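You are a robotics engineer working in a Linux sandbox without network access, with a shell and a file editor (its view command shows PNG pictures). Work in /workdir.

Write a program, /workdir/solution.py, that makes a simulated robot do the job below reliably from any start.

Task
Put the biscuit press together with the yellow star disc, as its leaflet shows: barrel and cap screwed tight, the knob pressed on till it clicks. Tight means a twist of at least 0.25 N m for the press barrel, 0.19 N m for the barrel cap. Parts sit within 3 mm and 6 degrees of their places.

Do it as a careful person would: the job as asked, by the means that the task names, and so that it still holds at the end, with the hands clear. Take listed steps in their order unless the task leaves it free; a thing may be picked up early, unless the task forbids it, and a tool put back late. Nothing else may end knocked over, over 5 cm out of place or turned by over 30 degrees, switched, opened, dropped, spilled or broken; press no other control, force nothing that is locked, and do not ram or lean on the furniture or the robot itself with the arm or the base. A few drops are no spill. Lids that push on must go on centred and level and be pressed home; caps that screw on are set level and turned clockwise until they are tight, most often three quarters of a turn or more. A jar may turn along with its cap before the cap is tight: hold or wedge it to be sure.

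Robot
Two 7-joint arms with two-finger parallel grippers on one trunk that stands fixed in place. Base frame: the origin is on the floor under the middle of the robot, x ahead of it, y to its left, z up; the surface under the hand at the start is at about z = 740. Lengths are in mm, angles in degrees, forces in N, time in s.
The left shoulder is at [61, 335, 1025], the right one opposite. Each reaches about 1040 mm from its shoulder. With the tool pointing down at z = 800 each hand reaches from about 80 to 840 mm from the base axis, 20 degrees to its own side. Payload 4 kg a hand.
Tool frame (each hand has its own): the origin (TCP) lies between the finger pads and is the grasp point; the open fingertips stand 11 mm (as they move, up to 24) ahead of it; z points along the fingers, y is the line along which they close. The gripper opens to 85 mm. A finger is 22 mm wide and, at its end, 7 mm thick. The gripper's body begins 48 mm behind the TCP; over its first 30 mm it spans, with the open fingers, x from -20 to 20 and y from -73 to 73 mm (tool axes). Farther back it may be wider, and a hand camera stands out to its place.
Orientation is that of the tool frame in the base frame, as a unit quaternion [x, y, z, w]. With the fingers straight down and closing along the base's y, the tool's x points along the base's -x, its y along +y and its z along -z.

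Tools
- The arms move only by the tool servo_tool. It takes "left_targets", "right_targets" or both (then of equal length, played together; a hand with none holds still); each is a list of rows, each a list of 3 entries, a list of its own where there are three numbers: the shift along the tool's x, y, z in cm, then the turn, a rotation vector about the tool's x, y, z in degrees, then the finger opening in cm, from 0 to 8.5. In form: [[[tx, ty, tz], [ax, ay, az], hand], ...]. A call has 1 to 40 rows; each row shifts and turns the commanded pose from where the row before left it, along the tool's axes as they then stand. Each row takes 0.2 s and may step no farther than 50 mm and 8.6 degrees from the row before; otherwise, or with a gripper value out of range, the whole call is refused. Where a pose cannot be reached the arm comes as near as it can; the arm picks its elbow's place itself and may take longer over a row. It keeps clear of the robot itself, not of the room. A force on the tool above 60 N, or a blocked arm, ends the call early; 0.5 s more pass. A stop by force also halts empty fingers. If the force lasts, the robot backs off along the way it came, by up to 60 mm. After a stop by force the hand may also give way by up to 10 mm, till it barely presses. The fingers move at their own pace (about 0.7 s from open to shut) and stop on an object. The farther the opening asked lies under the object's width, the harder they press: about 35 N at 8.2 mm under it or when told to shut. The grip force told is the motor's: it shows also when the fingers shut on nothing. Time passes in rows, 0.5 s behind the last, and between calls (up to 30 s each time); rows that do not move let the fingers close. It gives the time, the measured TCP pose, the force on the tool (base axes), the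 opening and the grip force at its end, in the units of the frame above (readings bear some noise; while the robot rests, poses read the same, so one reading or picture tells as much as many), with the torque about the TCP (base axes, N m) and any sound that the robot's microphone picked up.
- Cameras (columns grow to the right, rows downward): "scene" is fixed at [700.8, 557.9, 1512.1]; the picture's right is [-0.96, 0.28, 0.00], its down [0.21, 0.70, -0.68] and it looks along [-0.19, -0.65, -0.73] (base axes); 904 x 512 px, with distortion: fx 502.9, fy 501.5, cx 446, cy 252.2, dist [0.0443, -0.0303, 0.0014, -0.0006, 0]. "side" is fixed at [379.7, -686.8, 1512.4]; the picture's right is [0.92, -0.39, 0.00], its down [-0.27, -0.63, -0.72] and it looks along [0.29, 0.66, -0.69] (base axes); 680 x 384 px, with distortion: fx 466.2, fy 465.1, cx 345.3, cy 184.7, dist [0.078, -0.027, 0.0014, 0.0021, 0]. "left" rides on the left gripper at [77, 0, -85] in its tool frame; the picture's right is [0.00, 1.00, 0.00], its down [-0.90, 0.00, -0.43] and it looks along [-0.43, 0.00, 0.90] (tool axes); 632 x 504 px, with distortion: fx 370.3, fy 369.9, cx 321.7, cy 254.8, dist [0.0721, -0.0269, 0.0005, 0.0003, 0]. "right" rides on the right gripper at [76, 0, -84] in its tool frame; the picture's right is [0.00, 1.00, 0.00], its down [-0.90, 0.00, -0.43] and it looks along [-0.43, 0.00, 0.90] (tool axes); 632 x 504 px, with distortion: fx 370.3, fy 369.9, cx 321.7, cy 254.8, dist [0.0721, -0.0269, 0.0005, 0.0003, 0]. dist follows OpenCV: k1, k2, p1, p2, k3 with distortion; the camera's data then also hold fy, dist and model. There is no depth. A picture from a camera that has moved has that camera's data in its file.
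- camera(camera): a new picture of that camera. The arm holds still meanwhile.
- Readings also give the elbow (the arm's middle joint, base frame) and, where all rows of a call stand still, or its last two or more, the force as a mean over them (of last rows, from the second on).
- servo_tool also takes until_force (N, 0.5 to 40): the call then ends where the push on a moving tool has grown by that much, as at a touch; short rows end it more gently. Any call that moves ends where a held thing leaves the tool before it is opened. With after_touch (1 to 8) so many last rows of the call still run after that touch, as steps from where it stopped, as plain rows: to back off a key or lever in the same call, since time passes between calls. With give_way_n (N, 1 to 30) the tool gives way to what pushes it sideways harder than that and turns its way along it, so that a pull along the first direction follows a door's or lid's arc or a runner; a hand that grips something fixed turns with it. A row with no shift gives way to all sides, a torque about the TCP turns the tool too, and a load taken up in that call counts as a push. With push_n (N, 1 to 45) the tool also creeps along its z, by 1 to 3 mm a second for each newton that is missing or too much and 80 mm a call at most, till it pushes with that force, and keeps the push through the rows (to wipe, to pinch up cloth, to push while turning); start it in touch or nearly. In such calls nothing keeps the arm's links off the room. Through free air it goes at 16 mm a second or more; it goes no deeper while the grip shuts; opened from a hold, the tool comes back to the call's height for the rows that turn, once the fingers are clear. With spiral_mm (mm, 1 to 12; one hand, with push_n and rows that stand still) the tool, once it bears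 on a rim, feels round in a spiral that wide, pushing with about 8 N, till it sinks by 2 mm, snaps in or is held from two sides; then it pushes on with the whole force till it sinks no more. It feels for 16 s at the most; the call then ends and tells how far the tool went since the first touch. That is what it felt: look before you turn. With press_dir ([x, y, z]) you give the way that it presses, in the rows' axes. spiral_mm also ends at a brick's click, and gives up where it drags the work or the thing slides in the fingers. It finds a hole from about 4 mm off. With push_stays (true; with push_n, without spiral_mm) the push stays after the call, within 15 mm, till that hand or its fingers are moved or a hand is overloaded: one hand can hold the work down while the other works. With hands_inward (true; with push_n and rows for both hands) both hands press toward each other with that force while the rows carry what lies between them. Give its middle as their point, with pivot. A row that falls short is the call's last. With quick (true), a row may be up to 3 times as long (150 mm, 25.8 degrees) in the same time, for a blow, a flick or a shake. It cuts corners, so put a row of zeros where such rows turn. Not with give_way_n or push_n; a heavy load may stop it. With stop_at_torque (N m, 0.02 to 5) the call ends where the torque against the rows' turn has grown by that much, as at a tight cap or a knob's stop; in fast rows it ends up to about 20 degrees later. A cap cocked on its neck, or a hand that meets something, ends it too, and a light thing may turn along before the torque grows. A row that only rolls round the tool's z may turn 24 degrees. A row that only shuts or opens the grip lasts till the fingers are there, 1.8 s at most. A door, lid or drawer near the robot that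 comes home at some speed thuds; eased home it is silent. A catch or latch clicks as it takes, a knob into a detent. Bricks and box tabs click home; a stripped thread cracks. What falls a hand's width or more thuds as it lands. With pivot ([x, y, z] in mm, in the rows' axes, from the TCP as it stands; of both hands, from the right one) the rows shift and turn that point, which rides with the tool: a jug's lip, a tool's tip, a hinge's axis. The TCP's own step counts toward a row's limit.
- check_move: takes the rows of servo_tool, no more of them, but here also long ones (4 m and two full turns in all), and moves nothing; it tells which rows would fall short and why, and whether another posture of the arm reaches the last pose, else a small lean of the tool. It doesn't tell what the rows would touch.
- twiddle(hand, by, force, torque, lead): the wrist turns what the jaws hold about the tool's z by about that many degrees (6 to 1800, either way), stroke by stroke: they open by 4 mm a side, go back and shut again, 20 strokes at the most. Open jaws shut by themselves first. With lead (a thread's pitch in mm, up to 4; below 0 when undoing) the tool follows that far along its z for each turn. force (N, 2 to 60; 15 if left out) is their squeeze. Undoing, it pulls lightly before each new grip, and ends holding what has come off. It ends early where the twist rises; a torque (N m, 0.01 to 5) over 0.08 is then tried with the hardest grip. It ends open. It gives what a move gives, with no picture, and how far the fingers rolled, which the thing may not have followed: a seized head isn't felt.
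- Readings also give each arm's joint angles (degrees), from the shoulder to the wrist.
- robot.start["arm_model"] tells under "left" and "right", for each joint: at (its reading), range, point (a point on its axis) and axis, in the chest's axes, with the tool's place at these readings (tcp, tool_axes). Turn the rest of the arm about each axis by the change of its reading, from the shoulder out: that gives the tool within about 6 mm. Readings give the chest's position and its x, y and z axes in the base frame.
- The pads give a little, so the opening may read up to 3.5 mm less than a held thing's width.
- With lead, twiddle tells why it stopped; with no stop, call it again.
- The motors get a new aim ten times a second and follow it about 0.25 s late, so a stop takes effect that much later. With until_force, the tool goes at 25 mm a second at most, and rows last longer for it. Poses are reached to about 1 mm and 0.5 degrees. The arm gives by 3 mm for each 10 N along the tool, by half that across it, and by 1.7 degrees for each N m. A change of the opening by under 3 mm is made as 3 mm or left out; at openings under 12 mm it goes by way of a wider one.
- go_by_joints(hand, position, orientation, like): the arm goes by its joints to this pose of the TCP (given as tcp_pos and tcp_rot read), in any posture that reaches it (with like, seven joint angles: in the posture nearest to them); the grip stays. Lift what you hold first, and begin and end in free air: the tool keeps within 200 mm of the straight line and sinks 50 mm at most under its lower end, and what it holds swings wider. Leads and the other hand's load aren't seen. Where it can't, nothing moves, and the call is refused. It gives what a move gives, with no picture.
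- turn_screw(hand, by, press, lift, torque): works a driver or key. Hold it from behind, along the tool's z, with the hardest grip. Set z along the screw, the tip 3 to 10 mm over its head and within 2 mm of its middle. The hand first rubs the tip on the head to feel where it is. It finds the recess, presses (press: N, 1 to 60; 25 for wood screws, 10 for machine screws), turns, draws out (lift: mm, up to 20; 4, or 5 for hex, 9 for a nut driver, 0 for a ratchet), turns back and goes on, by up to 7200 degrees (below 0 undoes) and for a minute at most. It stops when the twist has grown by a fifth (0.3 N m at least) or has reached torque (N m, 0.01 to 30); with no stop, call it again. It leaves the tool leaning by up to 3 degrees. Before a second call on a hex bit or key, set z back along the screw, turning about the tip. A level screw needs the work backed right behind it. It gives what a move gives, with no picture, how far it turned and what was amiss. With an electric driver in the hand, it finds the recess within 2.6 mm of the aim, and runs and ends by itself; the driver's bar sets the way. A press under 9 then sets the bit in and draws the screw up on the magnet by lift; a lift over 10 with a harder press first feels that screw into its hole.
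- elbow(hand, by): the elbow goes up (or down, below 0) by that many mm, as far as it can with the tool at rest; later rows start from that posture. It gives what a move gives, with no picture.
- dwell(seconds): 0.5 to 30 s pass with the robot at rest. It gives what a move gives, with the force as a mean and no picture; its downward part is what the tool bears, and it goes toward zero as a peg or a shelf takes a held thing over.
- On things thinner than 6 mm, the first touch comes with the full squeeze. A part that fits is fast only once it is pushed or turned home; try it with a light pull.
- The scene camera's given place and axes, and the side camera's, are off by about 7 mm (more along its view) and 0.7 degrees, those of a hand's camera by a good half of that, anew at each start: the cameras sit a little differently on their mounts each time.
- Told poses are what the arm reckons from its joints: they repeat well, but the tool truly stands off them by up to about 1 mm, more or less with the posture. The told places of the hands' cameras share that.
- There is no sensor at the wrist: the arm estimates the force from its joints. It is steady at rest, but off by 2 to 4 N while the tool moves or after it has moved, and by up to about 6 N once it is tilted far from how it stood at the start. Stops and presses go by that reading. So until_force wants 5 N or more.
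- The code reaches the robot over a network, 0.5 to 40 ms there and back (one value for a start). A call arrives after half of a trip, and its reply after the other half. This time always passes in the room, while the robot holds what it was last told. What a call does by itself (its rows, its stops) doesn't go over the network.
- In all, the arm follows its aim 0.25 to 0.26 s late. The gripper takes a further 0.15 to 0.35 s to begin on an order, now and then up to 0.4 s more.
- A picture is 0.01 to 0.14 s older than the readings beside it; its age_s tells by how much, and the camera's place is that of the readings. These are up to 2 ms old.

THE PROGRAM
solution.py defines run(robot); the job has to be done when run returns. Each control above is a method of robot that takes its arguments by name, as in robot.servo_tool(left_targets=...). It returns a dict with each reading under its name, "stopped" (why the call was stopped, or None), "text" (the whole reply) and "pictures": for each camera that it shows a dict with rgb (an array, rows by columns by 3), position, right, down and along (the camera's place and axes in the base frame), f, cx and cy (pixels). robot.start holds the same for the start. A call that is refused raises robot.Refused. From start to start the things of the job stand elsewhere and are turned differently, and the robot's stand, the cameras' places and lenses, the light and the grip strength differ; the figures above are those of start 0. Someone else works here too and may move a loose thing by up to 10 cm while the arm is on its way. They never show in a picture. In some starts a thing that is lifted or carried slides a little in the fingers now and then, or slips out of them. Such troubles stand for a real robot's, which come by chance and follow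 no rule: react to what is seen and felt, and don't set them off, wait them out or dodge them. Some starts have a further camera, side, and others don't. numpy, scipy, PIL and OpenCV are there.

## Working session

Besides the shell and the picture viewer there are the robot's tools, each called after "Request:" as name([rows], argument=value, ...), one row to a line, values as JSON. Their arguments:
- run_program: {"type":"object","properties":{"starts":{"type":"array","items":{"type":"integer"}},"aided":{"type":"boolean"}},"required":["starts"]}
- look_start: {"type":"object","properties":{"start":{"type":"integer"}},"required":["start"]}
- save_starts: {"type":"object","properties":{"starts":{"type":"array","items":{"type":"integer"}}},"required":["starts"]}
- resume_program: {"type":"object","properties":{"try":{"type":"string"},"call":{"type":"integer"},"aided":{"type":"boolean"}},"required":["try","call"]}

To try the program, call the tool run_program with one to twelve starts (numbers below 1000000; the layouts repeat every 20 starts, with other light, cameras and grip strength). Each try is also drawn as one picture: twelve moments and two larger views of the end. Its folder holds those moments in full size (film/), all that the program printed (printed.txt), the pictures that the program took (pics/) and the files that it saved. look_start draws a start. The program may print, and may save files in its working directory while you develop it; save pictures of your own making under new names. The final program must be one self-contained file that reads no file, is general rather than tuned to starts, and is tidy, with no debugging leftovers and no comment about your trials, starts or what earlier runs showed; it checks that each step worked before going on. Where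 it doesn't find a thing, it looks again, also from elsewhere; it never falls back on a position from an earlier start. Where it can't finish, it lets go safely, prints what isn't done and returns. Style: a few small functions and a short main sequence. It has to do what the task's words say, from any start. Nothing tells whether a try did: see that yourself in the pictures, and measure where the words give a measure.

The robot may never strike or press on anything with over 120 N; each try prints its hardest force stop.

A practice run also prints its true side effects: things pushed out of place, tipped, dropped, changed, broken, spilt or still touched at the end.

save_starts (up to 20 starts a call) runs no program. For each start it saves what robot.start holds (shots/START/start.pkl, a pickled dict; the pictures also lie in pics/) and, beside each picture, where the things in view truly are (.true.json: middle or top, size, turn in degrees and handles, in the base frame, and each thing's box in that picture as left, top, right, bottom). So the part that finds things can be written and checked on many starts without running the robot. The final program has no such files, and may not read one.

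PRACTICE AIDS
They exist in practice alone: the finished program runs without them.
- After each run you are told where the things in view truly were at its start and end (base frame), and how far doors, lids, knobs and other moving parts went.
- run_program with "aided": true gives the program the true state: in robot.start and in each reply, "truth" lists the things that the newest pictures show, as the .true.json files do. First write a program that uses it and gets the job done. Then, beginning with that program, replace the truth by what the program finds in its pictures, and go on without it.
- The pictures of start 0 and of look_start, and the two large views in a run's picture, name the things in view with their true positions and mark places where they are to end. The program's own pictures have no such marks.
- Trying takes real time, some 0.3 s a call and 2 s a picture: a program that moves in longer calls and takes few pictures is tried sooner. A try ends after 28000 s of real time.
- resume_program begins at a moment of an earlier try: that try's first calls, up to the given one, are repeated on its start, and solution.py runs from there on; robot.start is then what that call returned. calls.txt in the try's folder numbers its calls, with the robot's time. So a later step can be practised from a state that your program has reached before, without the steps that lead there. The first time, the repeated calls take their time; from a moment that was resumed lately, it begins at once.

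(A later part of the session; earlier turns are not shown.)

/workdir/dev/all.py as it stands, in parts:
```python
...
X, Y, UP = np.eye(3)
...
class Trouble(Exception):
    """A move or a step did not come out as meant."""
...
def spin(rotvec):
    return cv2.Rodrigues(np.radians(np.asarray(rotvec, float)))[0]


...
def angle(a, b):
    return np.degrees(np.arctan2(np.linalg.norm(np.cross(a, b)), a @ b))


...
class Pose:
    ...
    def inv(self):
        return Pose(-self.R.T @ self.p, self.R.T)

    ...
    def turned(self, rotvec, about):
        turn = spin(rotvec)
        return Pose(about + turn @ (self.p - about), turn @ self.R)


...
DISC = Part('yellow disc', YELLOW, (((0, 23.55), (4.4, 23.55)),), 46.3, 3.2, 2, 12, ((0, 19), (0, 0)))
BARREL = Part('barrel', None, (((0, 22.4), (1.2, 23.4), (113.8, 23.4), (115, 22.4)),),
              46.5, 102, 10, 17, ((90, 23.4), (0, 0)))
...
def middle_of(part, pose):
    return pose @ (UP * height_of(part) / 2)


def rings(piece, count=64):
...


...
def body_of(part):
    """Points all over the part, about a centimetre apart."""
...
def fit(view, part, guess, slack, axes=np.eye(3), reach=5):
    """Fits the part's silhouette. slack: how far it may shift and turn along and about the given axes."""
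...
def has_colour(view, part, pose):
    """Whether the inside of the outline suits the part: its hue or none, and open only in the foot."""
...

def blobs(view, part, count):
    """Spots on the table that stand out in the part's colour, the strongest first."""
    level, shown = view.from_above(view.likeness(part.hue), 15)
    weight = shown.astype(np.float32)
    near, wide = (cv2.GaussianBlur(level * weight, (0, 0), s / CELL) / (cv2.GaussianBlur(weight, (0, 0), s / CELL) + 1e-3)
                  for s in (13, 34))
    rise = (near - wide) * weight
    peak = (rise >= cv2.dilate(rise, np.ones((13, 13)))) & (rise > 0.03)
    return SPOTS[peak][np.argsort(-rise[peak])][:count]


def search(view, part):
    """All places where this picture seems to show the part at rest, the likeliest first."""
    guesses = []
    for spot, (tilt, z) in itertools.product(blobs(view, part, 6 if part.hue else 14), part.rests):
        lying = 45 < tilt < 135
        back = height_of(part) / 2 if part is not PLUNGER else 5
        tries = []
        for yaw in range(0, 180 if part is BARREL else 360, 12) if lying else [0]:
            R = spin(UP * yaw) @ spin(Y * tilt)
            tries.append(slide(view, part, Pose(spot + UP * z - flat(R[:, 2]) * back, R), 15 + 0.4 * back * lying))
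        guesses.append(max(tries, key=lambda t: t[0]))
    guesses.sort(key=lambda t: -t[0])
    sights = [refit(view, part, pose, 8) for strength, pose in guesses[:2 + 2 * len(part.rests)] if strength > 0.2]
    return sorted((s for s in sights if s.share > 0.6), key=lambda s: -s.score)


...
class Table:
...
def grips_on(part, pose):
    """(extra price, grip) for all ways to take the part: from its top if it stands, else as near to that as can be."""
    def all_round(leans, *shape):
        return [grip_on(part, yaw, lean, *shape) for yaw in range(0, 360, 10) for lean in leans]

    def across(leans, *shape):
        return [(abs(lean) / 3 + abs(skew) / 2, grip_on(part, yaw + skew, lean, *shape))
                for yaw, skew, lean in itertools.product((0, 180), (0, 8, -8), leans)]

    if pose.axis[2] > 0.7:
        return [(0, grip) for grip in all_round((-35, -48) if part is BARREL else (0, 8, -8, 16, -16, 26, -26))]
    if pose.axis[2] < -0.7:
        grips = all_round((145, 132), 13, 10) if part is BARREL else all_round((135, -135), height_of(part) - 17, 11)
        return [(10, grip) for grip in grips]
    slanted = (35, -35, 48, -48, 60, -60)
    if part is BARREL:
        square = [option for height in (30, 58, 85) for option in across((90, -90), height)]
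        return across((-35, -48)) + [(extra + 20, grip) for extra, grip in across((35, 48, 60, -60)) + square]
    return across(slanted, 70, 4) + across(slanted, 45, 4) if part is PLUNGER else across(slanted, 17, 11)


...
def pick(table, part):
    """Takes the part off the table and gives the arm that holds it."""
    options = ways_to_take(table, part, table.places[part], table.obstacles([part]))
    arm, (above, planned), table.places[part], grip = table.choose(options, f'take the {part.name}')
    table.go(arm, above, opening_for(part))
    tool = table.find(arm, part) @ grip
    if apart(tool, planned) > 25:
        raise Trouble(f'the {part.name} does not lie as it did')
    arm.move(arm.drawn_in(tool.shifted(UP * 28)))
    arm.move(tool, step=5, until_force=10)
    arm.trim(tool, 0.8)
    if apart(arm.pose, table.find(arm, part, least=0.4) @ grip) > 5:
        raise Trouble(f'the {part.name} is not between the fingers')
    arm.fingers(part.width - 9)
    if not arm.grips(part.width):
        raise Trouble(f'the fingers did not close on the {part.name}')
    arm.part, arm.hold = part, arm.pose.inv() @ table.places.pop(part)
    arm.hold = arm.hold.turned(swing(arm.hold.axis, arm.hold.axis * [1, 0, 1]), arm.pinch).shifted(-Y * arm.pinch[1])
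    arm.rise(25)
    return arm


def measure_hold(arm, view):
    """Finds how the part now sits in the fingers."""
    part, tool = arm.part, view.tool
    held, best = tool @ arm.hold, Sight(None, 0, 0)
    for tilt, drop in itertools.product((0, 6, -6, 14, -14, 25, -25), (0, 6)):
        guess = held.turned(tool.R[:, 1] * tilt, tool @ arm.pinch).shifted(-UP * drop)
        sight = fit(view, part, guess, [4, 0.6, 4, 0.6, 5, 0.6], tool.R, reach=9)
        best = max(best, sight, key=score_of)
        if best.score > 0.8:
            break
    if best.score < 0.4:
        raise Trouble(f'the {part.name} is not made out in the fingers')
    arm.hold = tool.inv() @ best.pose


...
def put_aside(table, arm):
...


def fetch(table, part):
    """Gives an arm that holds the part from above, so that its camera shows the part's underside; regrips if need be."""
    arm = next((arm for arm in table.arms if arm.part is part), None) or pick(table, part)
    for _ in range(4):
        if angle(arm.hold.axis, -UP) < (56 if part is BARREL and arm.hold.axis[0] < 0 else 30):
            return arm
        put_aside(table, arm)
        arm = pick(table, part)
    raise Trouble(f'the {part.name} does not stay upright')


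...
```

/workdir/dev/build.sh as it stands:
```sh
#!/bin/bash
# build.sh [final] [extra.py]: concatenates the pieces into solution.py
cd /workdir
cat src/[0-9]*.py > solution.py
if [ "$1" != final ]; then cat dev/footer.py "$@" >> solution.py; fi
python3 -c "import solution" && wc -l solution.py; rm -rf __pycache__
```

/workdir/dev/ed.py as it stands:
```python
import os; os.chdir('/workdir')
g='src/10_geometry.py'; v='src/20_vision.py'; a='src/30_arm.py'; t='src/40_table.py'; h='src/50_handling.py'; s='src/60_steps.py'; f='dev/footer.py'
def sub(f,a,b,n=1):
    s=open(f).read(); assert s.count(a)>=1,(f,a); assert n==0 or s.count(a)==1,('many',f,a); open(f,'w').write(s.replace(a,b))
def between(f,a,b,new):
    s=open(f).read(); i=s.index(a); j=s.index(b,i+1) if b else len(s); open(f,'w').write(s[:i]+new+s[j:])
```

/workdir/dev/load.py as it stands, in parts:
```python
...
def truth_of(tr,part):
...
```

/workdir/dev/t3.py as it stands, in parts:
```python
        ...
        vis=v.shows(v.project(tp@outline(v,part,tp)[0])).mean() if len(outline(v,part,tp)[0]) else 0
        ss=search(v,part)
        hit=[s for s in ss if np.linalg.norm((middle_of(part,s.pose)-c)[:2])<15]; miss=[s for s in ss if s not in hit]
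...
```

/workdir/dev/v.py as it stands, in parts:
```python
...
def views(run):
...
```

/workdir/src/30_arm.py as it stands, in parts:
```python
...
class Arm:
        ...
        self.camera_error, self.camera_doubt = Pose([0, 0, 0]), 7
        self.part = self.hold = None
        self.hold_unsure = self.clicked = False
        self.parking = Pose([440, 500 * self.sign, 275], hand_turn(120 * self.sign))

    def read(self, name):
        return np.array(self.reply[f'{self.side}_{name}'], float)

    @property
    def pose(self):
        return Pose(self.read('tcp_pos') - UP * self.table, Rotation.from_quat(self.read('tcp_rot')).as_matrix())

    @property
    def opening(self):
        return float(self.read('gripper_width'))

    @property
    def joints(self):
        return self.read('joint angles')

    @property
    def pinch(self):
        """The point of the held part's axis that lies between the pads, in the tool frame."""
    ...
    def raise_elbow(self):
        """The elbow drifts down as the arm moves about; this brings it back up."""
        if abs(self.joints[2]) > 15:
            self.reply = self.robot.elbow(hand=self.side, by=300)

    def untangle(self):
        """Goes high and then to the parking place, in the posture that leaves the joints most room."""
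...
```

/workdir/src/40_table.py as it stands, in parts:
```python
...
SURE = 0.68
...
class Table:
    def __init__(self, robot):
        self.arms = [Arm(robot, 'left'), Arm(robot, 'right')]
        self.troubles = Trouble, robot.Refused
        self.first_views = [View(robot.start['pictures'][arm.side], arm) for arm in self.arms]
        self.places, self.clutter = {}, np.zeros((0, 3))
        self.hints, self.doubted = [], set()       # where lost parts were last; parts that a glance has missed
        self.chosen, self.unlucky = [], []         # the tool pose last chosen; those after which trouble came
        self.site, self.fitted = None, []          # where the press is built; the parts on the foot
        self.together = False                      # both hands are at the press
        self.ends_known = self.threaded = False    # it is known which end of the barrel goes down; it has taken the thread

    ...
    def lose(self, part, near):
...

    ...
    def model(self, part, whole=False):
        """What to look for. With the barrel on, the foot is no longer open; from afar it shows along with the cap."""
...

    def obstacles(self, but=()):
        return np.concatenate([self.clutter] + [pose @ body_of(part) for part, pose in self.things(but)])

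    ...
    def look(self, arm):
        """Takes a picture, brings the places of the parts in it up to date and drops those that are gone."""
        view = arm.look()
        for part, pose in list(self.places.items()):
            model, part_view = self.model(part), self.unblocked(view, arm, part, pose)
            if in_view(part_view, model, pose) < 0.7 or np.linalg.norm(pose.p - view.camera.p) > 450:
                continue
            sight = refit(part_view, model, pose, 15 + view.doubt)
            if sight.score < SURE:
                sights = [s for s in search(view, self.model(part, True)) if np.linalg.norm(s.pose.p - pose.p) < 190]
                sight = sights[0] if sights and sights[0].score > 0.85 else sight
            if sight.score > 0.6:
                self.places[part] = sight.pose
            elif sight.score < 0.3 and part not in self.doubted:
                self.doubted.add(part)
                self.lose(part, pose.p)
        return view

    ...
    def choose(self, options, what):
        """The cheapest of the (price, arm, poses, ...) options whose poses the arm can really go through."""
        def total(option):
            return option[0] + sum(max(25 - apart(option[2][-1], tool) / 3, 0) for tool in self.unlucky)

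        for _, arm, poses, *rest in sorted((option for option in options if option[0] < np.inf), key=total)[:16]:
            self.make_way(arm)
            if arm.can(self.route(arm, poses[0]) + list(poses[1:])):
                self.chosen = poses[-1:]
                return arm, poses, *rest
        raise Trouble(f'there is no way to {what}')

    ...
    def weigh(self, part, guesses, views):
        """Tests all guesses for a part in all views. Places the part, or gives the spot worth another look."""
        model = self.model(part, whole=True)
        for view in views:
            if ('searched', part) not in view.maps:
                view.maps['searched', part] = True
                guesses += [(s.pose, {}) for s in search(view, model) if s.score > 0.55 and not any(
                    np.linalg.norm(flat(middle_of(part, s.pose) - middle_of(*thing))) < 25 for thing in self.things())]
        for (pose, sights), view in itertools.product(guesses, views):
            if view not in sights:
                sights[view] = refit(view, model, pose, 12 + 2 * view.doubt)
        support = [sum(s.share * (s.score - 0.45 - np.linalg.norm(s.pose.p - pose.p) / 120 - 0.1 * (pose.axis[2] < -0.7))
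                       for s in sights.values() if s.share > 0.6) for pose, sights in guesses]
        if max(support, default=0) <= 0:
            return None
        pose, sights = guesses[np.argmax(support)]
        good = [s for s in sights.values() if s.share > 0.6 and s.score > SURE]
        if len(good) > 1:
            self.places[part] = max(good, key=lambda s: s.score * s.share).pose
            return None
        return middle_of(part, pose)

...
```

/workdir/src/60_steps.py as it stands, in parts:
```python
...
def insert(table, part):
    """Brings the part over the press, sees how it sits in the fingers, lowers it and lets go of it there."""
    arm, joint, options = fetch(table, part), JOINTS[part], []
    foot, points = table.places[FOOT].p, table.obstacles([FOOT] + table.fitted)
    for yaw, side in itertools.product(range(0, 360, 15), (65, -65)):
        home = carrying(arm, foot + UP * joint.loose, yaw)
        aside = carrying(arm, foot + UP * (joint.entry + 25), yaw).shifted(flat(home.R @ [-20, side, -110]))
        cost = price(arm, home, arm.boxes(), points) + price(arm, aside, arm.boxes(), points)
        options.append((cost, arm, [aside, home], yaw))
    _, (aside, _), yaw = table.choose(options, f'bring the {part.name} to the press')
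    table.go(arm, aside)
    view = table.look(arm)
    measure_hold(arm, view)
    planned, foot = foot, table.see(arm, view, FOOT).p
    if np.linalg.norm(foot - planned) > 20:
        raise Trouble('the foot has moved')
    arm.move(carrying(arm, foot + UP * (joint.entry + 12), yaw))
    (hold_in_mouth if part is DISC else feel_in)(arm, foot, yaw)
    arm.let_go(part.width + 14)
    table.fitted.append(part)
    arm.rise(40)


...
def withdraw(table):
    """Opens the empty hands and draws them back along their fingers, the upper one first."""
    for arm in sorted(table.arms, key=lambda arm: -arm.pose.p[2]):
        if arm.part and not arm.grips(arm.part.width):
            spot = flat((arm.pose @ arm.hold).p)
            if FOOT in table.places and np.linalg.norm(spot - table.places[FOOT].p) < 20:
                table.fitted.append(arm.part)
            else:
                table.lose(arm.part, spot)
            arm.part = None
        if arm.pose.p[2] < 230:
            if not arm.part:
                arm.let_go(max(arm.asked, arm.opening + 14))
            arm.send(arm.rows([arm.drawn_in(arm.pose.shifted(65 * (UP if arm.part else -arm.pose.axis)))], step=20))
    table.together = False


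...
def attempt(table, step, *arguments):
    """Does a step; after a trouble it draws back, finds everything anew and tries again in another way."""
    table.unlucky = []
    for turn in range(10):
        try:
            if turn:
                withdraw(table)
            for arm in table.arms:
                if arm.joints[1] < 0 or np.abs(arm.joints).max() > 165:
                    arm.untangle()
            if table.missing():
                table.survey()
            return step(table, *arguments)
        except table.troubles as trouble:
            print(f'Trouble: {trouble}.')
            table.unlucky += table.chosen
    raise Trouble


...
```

```bash
cd /workdir && for r in 109 103; do grep "\. [LR] servo [0-9][0-9] \+\[\|elbow\|go_by\|TROUB\|camera_err\|check\|REFUS" runs/023_start$r/log.txt | sed -e 's/  */ /g' -e 's/F \[[^]]*\]//' | cut -c1-170 | head -48; echo; done
```

```text
 4.9 c2 . L go_by 0 [439.9 499.8 275.2] yaw 120 lean 0.2 w 85.2  J [-24 16 0 93 0 71 84] ez 688 
 9.4 c4 . R go_by 0 [ 439.8 -500. 274.6] yaw -120 lean 0.1 w 85.2  J [-25 16 -1 93 0 70 84] ez 688 
 22.9 c6 . R servo 11 [ 636.1 -209.3 300.5] yaw -100 lean 0.2 w 85.2  J [ 8 41 -10 48 6 91 65] ez 602 
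 30.6 c8 . R servo 11 [ 439. -500.2 274.7] yaw -120 lean 0.0 w 85.2  J [-26 16 -2 93 1 71 84] ez 688 
 34.0 c10 . L servo 13 [606.8 109.3 300.9] yaw 40 lean 0.3 w 85.2  J [ 13 42 -22 47 15 92 110] ez 597 
 35.3 c11 . L elbow 0 {'by': 300} [606.6 109.7 301. ] yaw 40 lean 0.3 w 85.2  J [ 19 41 -7 48 5 91 116] ez 603 left hand out of reach, approached as far as the arm can: r
 40.9 c14 . L servo 13 [400.9 -59.9 44.7] yaw 90 lean 0.3 w 0.0  J [52 45 4 91 -4 44 44] ez 580 
 49.7 c17 . L servo 17 [440.7 500.5 273.5] yaw 120 lean 0.4 w 0.0  J [-7 17 24 93 -8 71 92] ez 686 
 50.6 c18 . L elbow 0 {'by': 300} [440.8 500.4 273.8] yaw 120 lean 0.3 w 0.0  J [-7 17 24 93 -8 71 92] ez 686 left hand out of reach, approached as far as the arm can: ro
 54.5 c20 . R servo 17 [400.4 -59.8 43.7] yaw -105 lean 0.2 w 0.0  J [ 31 39 -11 108 12 34 26] ez 612 
 64.5 c23 . R servo 15 [ 439. -499.9 275.7] yaw -120 lean 0.2 w 0.0  J [-28 16 -4 93 1 71 83] ez 688 
 68.2 c25 . L servo 15 [735.9 148. 78.9] yaw 20 lean 7.8 w 84.0  J [ 16 61 -4 48 9 65 139] ez 487 
 81.6 c37 . L servo 17 [398.4 -3.4 49.7] yaw 60 lean 8.0 w 58.1  J [55 42 9 97 2 43 70] ez 594 
 96.8 c48 . L servo 14 [432.8 10.7 70.5] yaw 106 lean 0.3 w 85.2  J [ 52 41 19 96 -17 46 48] ez 601 
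 97.6 c49 . L elbow 0 {'by': 300} [432.7 10.6 70.6] yaw 105 lean 0.3 w 85.2  J [ 52 41 19 96 -17 46 48] ez 601 left hand out of reach, approached as far as the arm can: r
 101.0 c51 . L servo 13 [397.9 -0.8 54.8] yaw -165 lean 0.4 w 85.2  J [ 70 46 41 101 -39 49 -25] ez 575 
 102.6 c52 . L elbow 0 {'by': 300} [398. -0.9 55.1] yaw -165 lean 0.2 w 85.2  J [ 56 41 18 100 -18 42 -43] ez 601 left hand out of reach, approached as far as the arm can
 104.9 c55 . L elbow 0 {'by': 300} [414.5 -57.7 139.4] yaw -165 lean 0.1 w 85.2  J [ 60 39 21 85 -15 59 -51] ez 611 left hand out of reach, approached as far as the arm c
 104.9 c56 = camera_error_from [-0.2 0.3 4.9] [-0.06, -0.26, -0.08] foot [399.2 0.1 0. ] res 0.48
 109.2 c57 . L servo 17 [440.1 499.9 274.4] yaw 120 lean 0.3 w 85.2  J [-8 17 22 93 -7 71 91] ez 687 
 110.0 c58 . L elbow 0 {'by': 300} [440.2 499.6 274.6] yaw 120 lean 0.3 w 85.2  J [-8 17 22 93 -7 71 91] ez 687 left hand out of reach, approached as far as the arm can: 
 113.9 c59 . R servo 17 [414.9 59. 139. ] yaw -15 lean 0.1 w 85.2  J [ 28 43 -34 83 26 62 97] ez 595 
 115.4 c60 . R elbow 0 {'by': 300} [414.9 58.4 139.4] yaw -15 lean 0.2 w 85.2  J [ 40 39 -13 84 9 58 110] ez 612 right hand out of reach, approached as far as the arm can
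 117.0 c63 TROUBLE in see the foot is no longer where it was
 124.4 c68 . R servo 18 [404. 31.5 300.1] yaw -100 lean 0.1 w 85.2  J [48 26 3 73 -1 80 35] ez 661 
 127.3 c71 . R servo 10 [ 634.7 -210.7 301.1] yaw -100 lean 0.1 w 85.2  J [14 40 7 49 -5 91 71] ez 606 
 130.2 c74 . R servo 10 [351.6 -41.7 299.8] yaw -40 lean 0.3 w 85.2  J [ 34 15 -13 90 4 75 92] ez 691 
 135.1 c77 . R servo 11 [376.1 -60.7 77.4] yaw -110 lean 7.8 w 85.2  J [ 46 36 5 104 1 47 27] ez 624 
 154.3 c93 . R servo 12 [437.6 45.6 139.3] yaw -40 lean 0.1 w 85.2  J [ 35 40 -16 82 12 60 86] ez 607 
 155.1 c94 . R elbow 0 {'by': 300} [437.4 45.7 139.1] yaw -40 lean 0.1 w 85.2  J [ 36 40 -16 82 12 60 86] ez 607 right hand out of reach, approached as far as the arm can
 160.1 c98 . R servo 13 [370.6 22. 69.3] yaw -130 lean 0.3 w 85.2  J [ 55 38 10 101 -10 42 10] ez 614 
 163.6 c100 . R servo 14 [398. 0.1 55.2] yaw 140 lean 0.2 w 85.2  J [ 65 44 33 101 -32 46 -56] ez 588 
 165.0 c101 . R elbow 0 {'by': 300} [398.9 -0.3 55.3] yaw 140 lean 0.1 w 85.2  J [ 55 41 17 100 -17 41 -69] ez 602 right hand out of reach, approached as far as the arm c
 167.3 c104 . R elbow 0 {'by': 300} [360.2 -48.7 139.2] yaw 139 lean 0.3 w 85.2  J [ 58 26 21 108 -12 48 -72] ez 661 right hand out of reach, approached as far as the arm
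 167.3 c105 = camera_error_from [-0.6 1.6 -5.4] [0.05, 0.24, 0.03] foot [398.6 -2.5 0. ] res 0.47
 171.7 c107 . R servo 17 [648.9 -64.6 83.5] yaw -120 lean 54.9 w 72.5  J [ 5 52 -1 103 75 -43 -30] ez 545 
 183.0 c116 . R servo 21 [501.4 -93.6 138. ] yaw -100 lean 34.8 w 46.8  J [ 64 65 60 63 159 -93 -115] ez 460 
 184.4 c117 . R elbow 0 {'by': 300} [501.6 -93.7 138.2] yaw -100 lean 34.8 w 46.8  J [ 59 59 43 62 171 -90 -124] ez 496 right hand out of reach, approached as far as the 
 199.2 c127 . R servo 13 [ 439.3 -499.5 277.2] yaw -120 lean 0.4 w 85.2  J [ 22 26 68 94 156 -76 -70] ez 662 
 201.4 c128 . R elbow 0 {'by': 300} [ 439.5 -499.1 276.7] yaw -120 lean 0.4 w 84.7  J [ -7 16 22 93 174 -71 -89] ez 687 right hand out of reach, approached as far as the 

 4.5 c2 . L go_by 0 [439.6 499.9 275.3] yaw 120 lean 0.3 w 85.1  J [-23 17 1 93 0 71 85] ez 688 
 17.9 c4 . R go_by 0 [ 440.3 -499.5 274.9] yaw -120 lean 0.2 w 85.1  J [-24 17 1 93 0 71 85] ez 688 
 31.3 c6 . R servo 11 [ 634.8 -210. 300.9] yaw -100 lean 0.3 w 85.1  J [ 8 41 -8 48 6 91 65] ez 604 
 39.3 c8 . R servo 11 [ 439.4 -500.4 273.6] yaw -120 lean 0.3 w 85.1  J [-25 16 -1 93 0 70 84] ez 688 
 42.5 c10 . L servo 13 [607. 110.9 299.8] yaw 40 lean 0.3 w 85.1  J [ 14 42 -21 48 14 92 111] ez 598 
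 43.8 c11 . L elbow 0 {'by': 300} [607.6 111.9 300.6] yaw 40 lean 0.3 w 85.1  J [ 19 41 -6 48 4 91 116] ez 604 left hand out of reach, approached as far as the arm can: r
 48.6 c13 . L servo 13 [439.4 499.8 275.9] yaw 120 lean 0.2 w 85.1  J [-12 16 16 93 -5 71 89] ez 688 
 49.4 c14 . L elbow 0 {'by': 300} [439.8 499.5 275.8] yaw 120 lean 0.3 w 85.1  J [-12 17 16 93 -5 71 89] ez 688 left hand out of reach, approached as far as the arm can: 
 52.4 c16 . R servo 12 [ 717.1 -236.3 298. ] yaw -140 lean 15.0 w 85.1  J [ 3 43 -2 47 -7 78 36] ez 595 
 56.9 c18 . R servo 12 [ 440. -501.3 275.5] yaw -120 lean 0.1 w 85.1  J [-26 17 -2 93 1 71 84] ez 688 
 60.9 c20 . L servo 17 [439.6 61.7 43. ] yaw 105 lean 0.4 w 0.0  J [ 38 41 4 102 -4 37 44] ez 603 
 69.1 c23 . L servo 14 [441.2 500.1 275.5] yaw 120 lean 0.0 w 0.0  J [-12 17 16 93 -5 71 89] ez 687 
 69.9 c24 . L elbow 0 {'by': 300} [441.3 499.7 275.4] yaw 120 lean 0.0 w 0.0  J [-12 17 16 93 -5 71 89] ez 688 left hand out of reach, approached as far as the arm can: r
 74.3 c26 . R servo 19 [439.9 60.4 43.5] yaw -105 lean 0.2 w 0.0  J [ 39 49 -12 84 12 48 20] ez 561 
 85.0 c30 . R servo 17 [ 664.7 -205.5 76.1] yaw -150 lean 0.3 w 83.5  J [10 54 -2 64 2 62 17] ez 532 
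 96.5 c40 . R servo 17 [399.3 22.1 48.7] yaw -100 lean 0.3 w 58.0  J [ 37 44 -14 96 14 42 22] ez 591 
 108.3 c47 . R servo 16 [ 438.6 -501. 272.5] yaw -120 lean 0.2 w 82.1  J [-29 17 -5 93 2 70 83] ez 688 
 112.0 c48 . L servo 15 [382.9 76.6 139.2] yaw 17 lean 0.1 w 85.1  J [ 26 27 -17 107 11 47 115] ez 661 
 112.9 c49 . L elbow 0 {'by': 300} [383.1 76.8 139.4] yaw 17 lean 0.0 w 85.1  J [ 26 27 -17 107 11 47 115] ez 661 left hand out of reach, approached as far as the arm can
 117.8 c53 . L servo 13 [435.9 32.8 69.9] yaw 107 lean 0.2 w 85.1  J [ 45 39 11 98 -10 43 43] ez 609 
 121.1 c55 . L servo 13 [400.7 21.3 54.1] yaw -163 lean 0.3 w 85.1  J [ 64 42 34 104 -33 44 -30] ez 593 
 122.5 c56 . L elbow 0 {'by': 300} [401.9 21. 54.8] yaw -163 lean 0.2 w 85.1  J [ 54 40 18 103 -18 40 -43] ez 607 left hand out of reach, approached as far as the arm can
 125.0 c59 . L elbow 0 {'by': 300} [419.7 -36.7 139.3] yaw -163 lean 0.2 w 85.1  J [ 58 37 21 88 -15 58 -51] ez 618 left hand out of reach, approached as far as the arm c
 125.0 c60 = camera_error_from [-0.7 0.3 0.3] [0.16, -0.16, 0.57] foot [402.4 21.5 0. ] res 0.56
 129.1 c61 . L servo 16 [438.6 499.4 277. ] yaw 120 lean 0.0 w 85.1  J [-9 16 21 93 -6 71 90] ez 688 
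 129.9 c62 . L elbow 0 {'by': 300} [438.7 499. 277.1] yaw 120 lean 0.1 w 85.1  J [-9 16 21 93 -6 71 90] ez 688 left hand out of reach, approached as far as the arm can: r
 134.0 c63 . R servo 17 [417. 79.5 138.1] yaw -14 lean 0.2 w 85.1  J [ 30 45 -35 79 27 64 98] ez 583 
 135.4 c64 . R elbow 0 {'by': 300} [417.4 79.8 138.5] yaw -14 lean 0.2 w 85.1  J [ 39 42 -17 79 13 61 108] ez 600 right hand out of reach, approached as far as the arm ca
 138.3 c67 . R elbow 0 {'by': 300} [400.2 16.7 54.6] yaw -14 lean 0.3 w 85.1  J [ 45 42 -1 97 1 41 120] ez 600 right hand out of reach, approached as far as the arm can: 
 141.8 c69 . R servo 14 [367.8 27.4 68.8] yaw -104 lean 0.2 w 85.1  J [ 64 40 24 100 -22 44 46] ez 605 
 143.0 c70 . R elbow 0 {'by': 300} [367.9 27.7 69. ] yaw -104 lean 0.2 w 85.1  J [ 60 39 17 100 -16 43 40] ez 610 right hand out of reach, approached as far as the arm ca
 146.3 c72 . R servo 13 [397.9 22.6 54.6] yaw 167 lean 0.2 w 85.1  J [ 70 46 38 98 -37 49 -28] ez 573 
 148.1 c73 . R elbow 0 {'by': 300} [398.2 22.1 54. ] yaw 167 lean 0.2 w 85.1  J [ 52 42 9 97 -9 42 -52] ez 599 right hand out of reach, approached as far as the arm can: 
 150.1 c76 = camera_error_from [ 4.5 -0.6 7.2] [0.04, -0.21, 0.09] foot [401. 22.9 0. ] res 0.49
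 154.6 c79 . R elbow 0 {'by': 300} [588.4 117.1 87.2] yaw 163 lean 42.4 w 73.1  J [ 62 58 11 71 44 48 -103] ez 508 right hand out of reach, approached as far as the arm c
 168.4 c88 . R servo 34 [553.5 86.5 135.1] yaw -40 lean 48.4 w 47.1  J [ 54 63 -16 56 61 86 58] ez 480 
 169.6 c89 . R elbow 0 {'by': 300} [553.2 86.6 135. ] yaw -40 lean 48.4 w 47.1  J [58 62 -7 56 54 82 60] ez 485 right hand out of reach, approached as far as the arm can:
 186.2 c99 . R servo 18 [ 438.1 -499.7 275.9] yaw -120 lean 0.5 w 84.4  J [-20 16 5 93 -1 70 86] ez 689 
```

```bash
cd /workdir && export OMP_NUM_THREADS=1 OPENBLAS_NUM_THREADS=1; PYTHONPATH=dev python3 - <<'E'
from ed import *
sub(s,"""            for arm in table.arms:
                if arm.joints[1] < 0 or np.abs(arm.joints).max() > 165:
                    arm.untangle()
""","")
sub(a,"""    @property
    def pinch(self):""","""    @property
    def tangled(self):
        \"\"\"Whether shoulder or wrist has flipped over, or a joint is at its end.\"\"\"
        return min(self.joints[1], self.joints[5]) < 0 or np.abs(self.joints).max() > 165

    @property
    def pinch(self):""")
sub(a,"abs(self.joints[2]) > 15","abs(self.joints[2]) > 25")
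sub(t,"""        for _, arm, poses, *rest in sorted((option""","""        for arm in self.arms:
            if arm.tangled and (self.unlucky or not arm.part):
                arm.untangle()
        for _, arm, poses, *rest in sorted((option""")
# ---- leaning parts
sub(v,"""def blobs(view, part, count):""",'''def leaning(view, part, guess):
    """The part near the guess, propped up at any slant."""
    tilts = [0 * X] + [spin(UP * yaw) @ X * 22 for yaw in range(0, 360, 90)]
    sight = max((fit(view, part, guess.turned(tilt, middle_of(part, guess)), [10, 10, 10, 15, 15, 15], reach=9)
                 for tilt in tilts), key=score_of)
    grounded = -2.5 < (sight.pose @ body_of(part))[:, 2].min() < 26
    return sight._replace(score=(sight.score - 0.05) * (grounded and has_colour(view, part, sight.pose)))


def at_rest(part, pose):
    """Whether the part lies in one of the ways that it can on a flat top."""
    return any(abs(angle(pose.axis, UP) - tilt) + abs(pose.p[2] - z) < 1 for tilt, z in part.rests)


def blobs(view, part, count):''')
sub(v,"def search(view, part):","def search(view, part, fallen):")
sub(v,"""    return sorted((s for s in sights if s.share > 0.6), key=lambda s: -s.score)""",
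"""    sights = sorted((s for s in sights if s.share > 0.6), key=score_of, reverse=True)
    sights += [leaning(view, part, s.pose) for s in sights[:3] if fallen and not view.doubt and s.score < 0.9]
    return sorted(sights, key=score_of, reverse=True)""")
sub(t,"""        self.chosen, self.unlucky""","""        self.fallen = set()                        # parts that have been dropped and may lean on something
        self.chosen, self.unlucky""")
between(t,"            if sight.score < SURE:","            if sight.score > 0.6:","""            if sight.score < (0.85 if part in self.fallen else SURE):
                sights = [s for s in self.search(view, part) if np.linalg.norm(s.pose.p - pose.p) < 190]
                sight = sights[0] if sights and sights[0].score > 0.82 else sight
""")
sub(t,"for s in search(view, model) if","for s in self.search(view, part) if")
sub(t,"""    def obstacles(self, but=()):""","""    def search(self, view, part):
        return search(view, self.model(part, whole=True), part in self.fallen)

    def obstacles(self, but=()):""")
sub(s,"""                table.lose(arm.part, spot)
            arm.part = None""","""                table.lose(arm.part, spot)
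            table.fallen.add(arm.part)
            arm.part = None""")
sub(h,"""    if pose.axis[2] > 0.7:
        return [(0, grip) for grip in all_round((-35, -48) if part is BARREL else (0, 8, -8, 16, -16, 26, -26))]
""","""    nearly_straight = (0, 8, -8, 16, -16, 26, -26)
    if part is DISC and not at_rest(part, pose):
        return [(3 * (8 - over), grip) for over in (8, 6, 4, 2) for grip in all_round(nearly_straight, part.grip, over)]
    if pose.axis[2] > 0.7:
        return [(0, grip) for grip in all_round((-35, -48) if part is BARREL else nearly_straight)]
""")
sub(h,"""    arm.part, arm.hold = part, arm.pose.inv() @ table.places.pop(part)
""","""    pose = table.places.pop(part)
    arm.part, arm.hold, arm.hold_unsure = part, arm.pose.inv() @ pose, part is DISC and not at_rest(part, pose)
    if part is DISC and pose.p[2] > 18:
        table.clutter = np.concatenate([table.clutter, pose @ rings([(-5, 20)], 16)])
""")
sub(h,"""    if best.score < 0.4:
        raise Trouble(f'the {part.name} is not made out in the fingers')
    arm.hold = tool.inv() @ best.pose
""","""    if best.score > 0.4:
        arm.hold = tool.inv() @ best.pose
    arm.hold_unsure = best.score <= 0.4
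""")
sub(h,"if angle(arm.hold.axis, -UP) < (56 if part is BARREL and arm.hold.axis[0] < 0 else 30):","if angle(arm.hold.axis, -UP) < (56 if part is BARREL and arm.hold.axis[0] < 0 else 30) and not arm.hold_unsure:")
sub(s,"""    measure_hold(arm, view)
    planned, foot""","""    measure_hold(arm, view)
    if arm.hold_unsure or fetch(table, part) is not arm:
        raise Trouble(f'the {part.name} is not made out in the fingers')
    planned, foot""")
sub(s,"""    if arm.hold_unsure or fetch(table, part) is not arm:
        raise Trouble(f'the {part.name} is not made out in the fingers')
""","""    if not well_held(arm):
        raise Trouble(f'the {part.name} does not sit well in the fingers')
""")
between(h,"def fetch(",None,'''def well_held(arm):
    """Whether the part is held from above, so that the camera shows its underside."""
    return not arm.hold_unsure and angle(arm.hold.axis, -UP) < (56 if arm.part is BARREL and arm.hold.axis[0] < 0 else 32)


def fetch(table, part):
    """Gives an arm that holds the part well, which may take putting it down and a new grip."""
    arm = next((arm for arm in table.arms if arm.part is part), None) or pick(table, part)
    for _ in range(4):
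        if well_held(arm):
            return arm
        put_aside(table, arm)
        arm = pick(table, part)
    raise Trouble(f'the {part.name} can not be held well')


''')
sub('dev/t3.py',"search(v,part)","search(v,part,False)")
E
dev/build.sh; cd dev; python3 - <<'E'
from v import *
import time
V=views('022_start108')
for n,v in enumerate(V):
    if n<20: continue
    t=truth_of(v.e['truth'],DISC)
    if not t: continue
    t0=time.time(); ss=search(v,DISC,True)
    print(n,'%.0f'%np.linalg.norm(v.camera.p-[725,-167,9]),' | '.join('%.2f %s ax %s'%(s.score,(middle_of(DISC,s.pose)+UP*740-t['centre']).round(1),s.pose.axis.round(2)) for s in ss[:2]),'%.1fs'%(time.time()-t0))
    if n>44: break
E
```

```text
1406 solution.py
20 393 0.95 [-0.6 -2.1  6.7] ax [-0.08  0.32  0.95] | 0.95 [-0.5 -3.5 11.5] ax [ 0.04 -0.54  0.84] 0.2s
21 403 0.95 [-3.  -1.1  8.7] ax [-0.08  0.31  0.95] | 0.95 [-1.5 -1.3  5. ] ax [-0.09  0.31  0.95] 0.3s
22 416 0.95 [-4.2  3.3  9.6] ax [-0.1   0.23  0.97] | 0.93 [-2.5  1.8  6.6] ax [-0.1   0.26  0.96] 0.3s
23 513 0.95 [-2.2  3.5  3.6] ax [-0.13  0.22  0.97] | 0.95 [-5.5  8.3  9.5] ax [-0.1   0.2   0.97] 0.4s
24 389 0.95 [ 0.9  0.8 -0.6] ax [-0.13  0.28  0.95] | 0.93 [-10.1   0.6   9.9] ax [-0.12  0.28  0.95] 0.3s
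25 392 0.96 [-57.2 656.7  -6.8] ax [0. 0. 1.] | 0.87 [-0.9 -6.1  9.1] ax [-0.08  0.31  0.95] 0.4s
26 520 0.95 [ 1.8 -0.5 -2.3] ax [-0.15  0.26  0.95] | 0.95 [-8.1  2.4  8.1] ax [-0.13  0.21  0.97] 0.3s
27 598 0.00 [ 41.9 599.7  -6.8] ax [0. 0. 1.] | 0.00 [ 34.3 592.1  12.2] ax [0. 0. 1.] 0.3s
28 384 0.98 [-0.2  2.8 12.2] ax [0. 0. 1.] | 0.95 [-0.   2.4 10.2] ax [0.09 0.02 1.  ] 0.2s
29 185 0.95 [-0.2 -0.3  1.9] ax [-0.14  0.25  0.96] | 0.95 [-0.2 -0.3  1.8] ax [-0.14  0.25  0.96] 0.3s
30 390 0.95 [-0.1 -2.   8.3] ax [ 0.07 -0.31  0.95] | 0.93 [-0.2 -2.1 10.2] ax [ 0.1  -0.31  0.95] 0.3s
31 405 0.95 [-3.2 -1.4  9.1] ax [-0.57 -0.27  0.78] | 0.95 [-1.3 -1.7  4.4] ax [-0.52 -0.26  0.81] 0.3s
32 192 0.93 [ 0.3 -1.7  0.9] ax [-0.08  0.31  0.95] | 0.62 [ 0.2 -2.   1.5] ax [-0.1   0.32  0.94] 0.5s
33 390 0.95 [ 0.2 -2.  10.1] ax [ 0.04 -0.32  0.95] | 0.95 [ 0.2 -2.   6. ] ax [-0.01 -0.28  0.96] 0.5s
34 406 0.95 [-3.1 -1.4  8.9] ax [-0.54 -0.3   0.79] | 0.93 [-1.5 -1.1  5.8] ax [-0.12  0.31  0.94] 0.5s
35 183 0.95 [-0.6 -0.9  1.5] ax [-0.07  0.31  0.95] | 0.95 [-0.6 -0.9  1.5] ax [-0.07  0.31  0.95] 0.3s
36 389 0.95 [ 0.  -2.1 10.8] ax [ 0.06 -0.35  0.93] | 0.93 [ 0.  -2.1  6.9] ax [ 0.04 -0.3   0.95] 0.3s
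37 405 0.95 [-2.5 -1.   7.9] ax [-0.09  0.32  0.94] | 0.95 [-1.6 -1.2  5.6] ax [-0.09  0.31  0.95] 0.3s
38 183 0.95 [-0.1 -0.4  2.2] ax [-0.14  0.25  0.96] | 0.95 [-0.1 -0.4  2.2] ax [-0.14  0.26  0.96] 0.3s
39 390 0.95 [ 0.1 -2.   9.1] ax [ 0.14 -0.31  0.94] | 0.95 [ 0.1 -2.   5.4] ax [ 0.12 -0.27  0.95] 0.6s
40 405 0.95 [-3.  -0.9  9.7] ax [-0.08  0.34  0.94] | 0.95 [-1.8 -1.1  6.6] ax [-0.09  0.31  0.95] 0.3s
41 194 0.95 [-0.1 -1.3  1.4] ax [-0.09  0.32  0.94] | 0.95 [-0.1 -1.3  1.4] ax [-0.09  0.32  0.94] 0.4s
42 390 0.95 [ 0.3 -2.1  9.8] ax [ 0.11 -0.35  0.93] | 0.95 [ 0.3 -2.1  6. ] ax [ 0.08 -0.3   0.95] 0.3s
43 405 0.95 [-1.5 -1.5  5.1] ax [-0.13  0.3   0.94] | 0.93 [-3.3 -1.8  8.4] ax [-0.53 -0.28  0.8 ] 0.3s
44 187 0.95 [-0.6 -0.7  2.2] ax [-0.05  0.29  0.96] | 0.95 [-0.6 -0.7  2.4] ax [-0.04  0.29  0.96] 0.2s
45 391 0.95 [-0.1 -2.1 10.7] ax [ 0.11 -0.34  0.93] | 0.93 [-0.1 -2.2  8.1] ax [ 0.08 -0.32  0.94] 0.3s
```

```bash
cd /workdir && ls && ls src dev && wc -l src/* && cat dev/build.sh
```

```text
dev
pics
runs
shots
solution.py
src
start0
dev:
all.py
build.sh
cam.py
data.py
ed.py
exp.py
footer.py
layouts.py
lg.sh
lib0.py
load.py
m1.png
m2.png
m3.png
mont.py
s1.txt
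shape.py
shape2.py
shape3.py
t1.py
t10.py
t11.py
t2.py
t3.py
t4.py
t5.py
t6.py
t7.py
t8.py
t9.py
v.py
v0.py

src:
10_geometry.py
20_vision.py
30_arm.py
40_table.py
50_handling.py
60_steps.py
  170 src/10_geometry.py
  294 src/20_vision.py
  195 src/30_arm.py
  214 src/40_table.py
  151 src/50_handling.py
  291 src/60_steps.py
 1315 total
#!/bin/bash
# build.sh [final] [extra.py]: concatenates the pieces into solution.py
cd /workdir
cat src/[0-9]*.py > solution.py
if [ "$1" != final ]; then cat dev/footer.py "$@" >> solution.py; fi
python3 -c "import solution" && wc -l solution.py; rm -rf __pycache__
```

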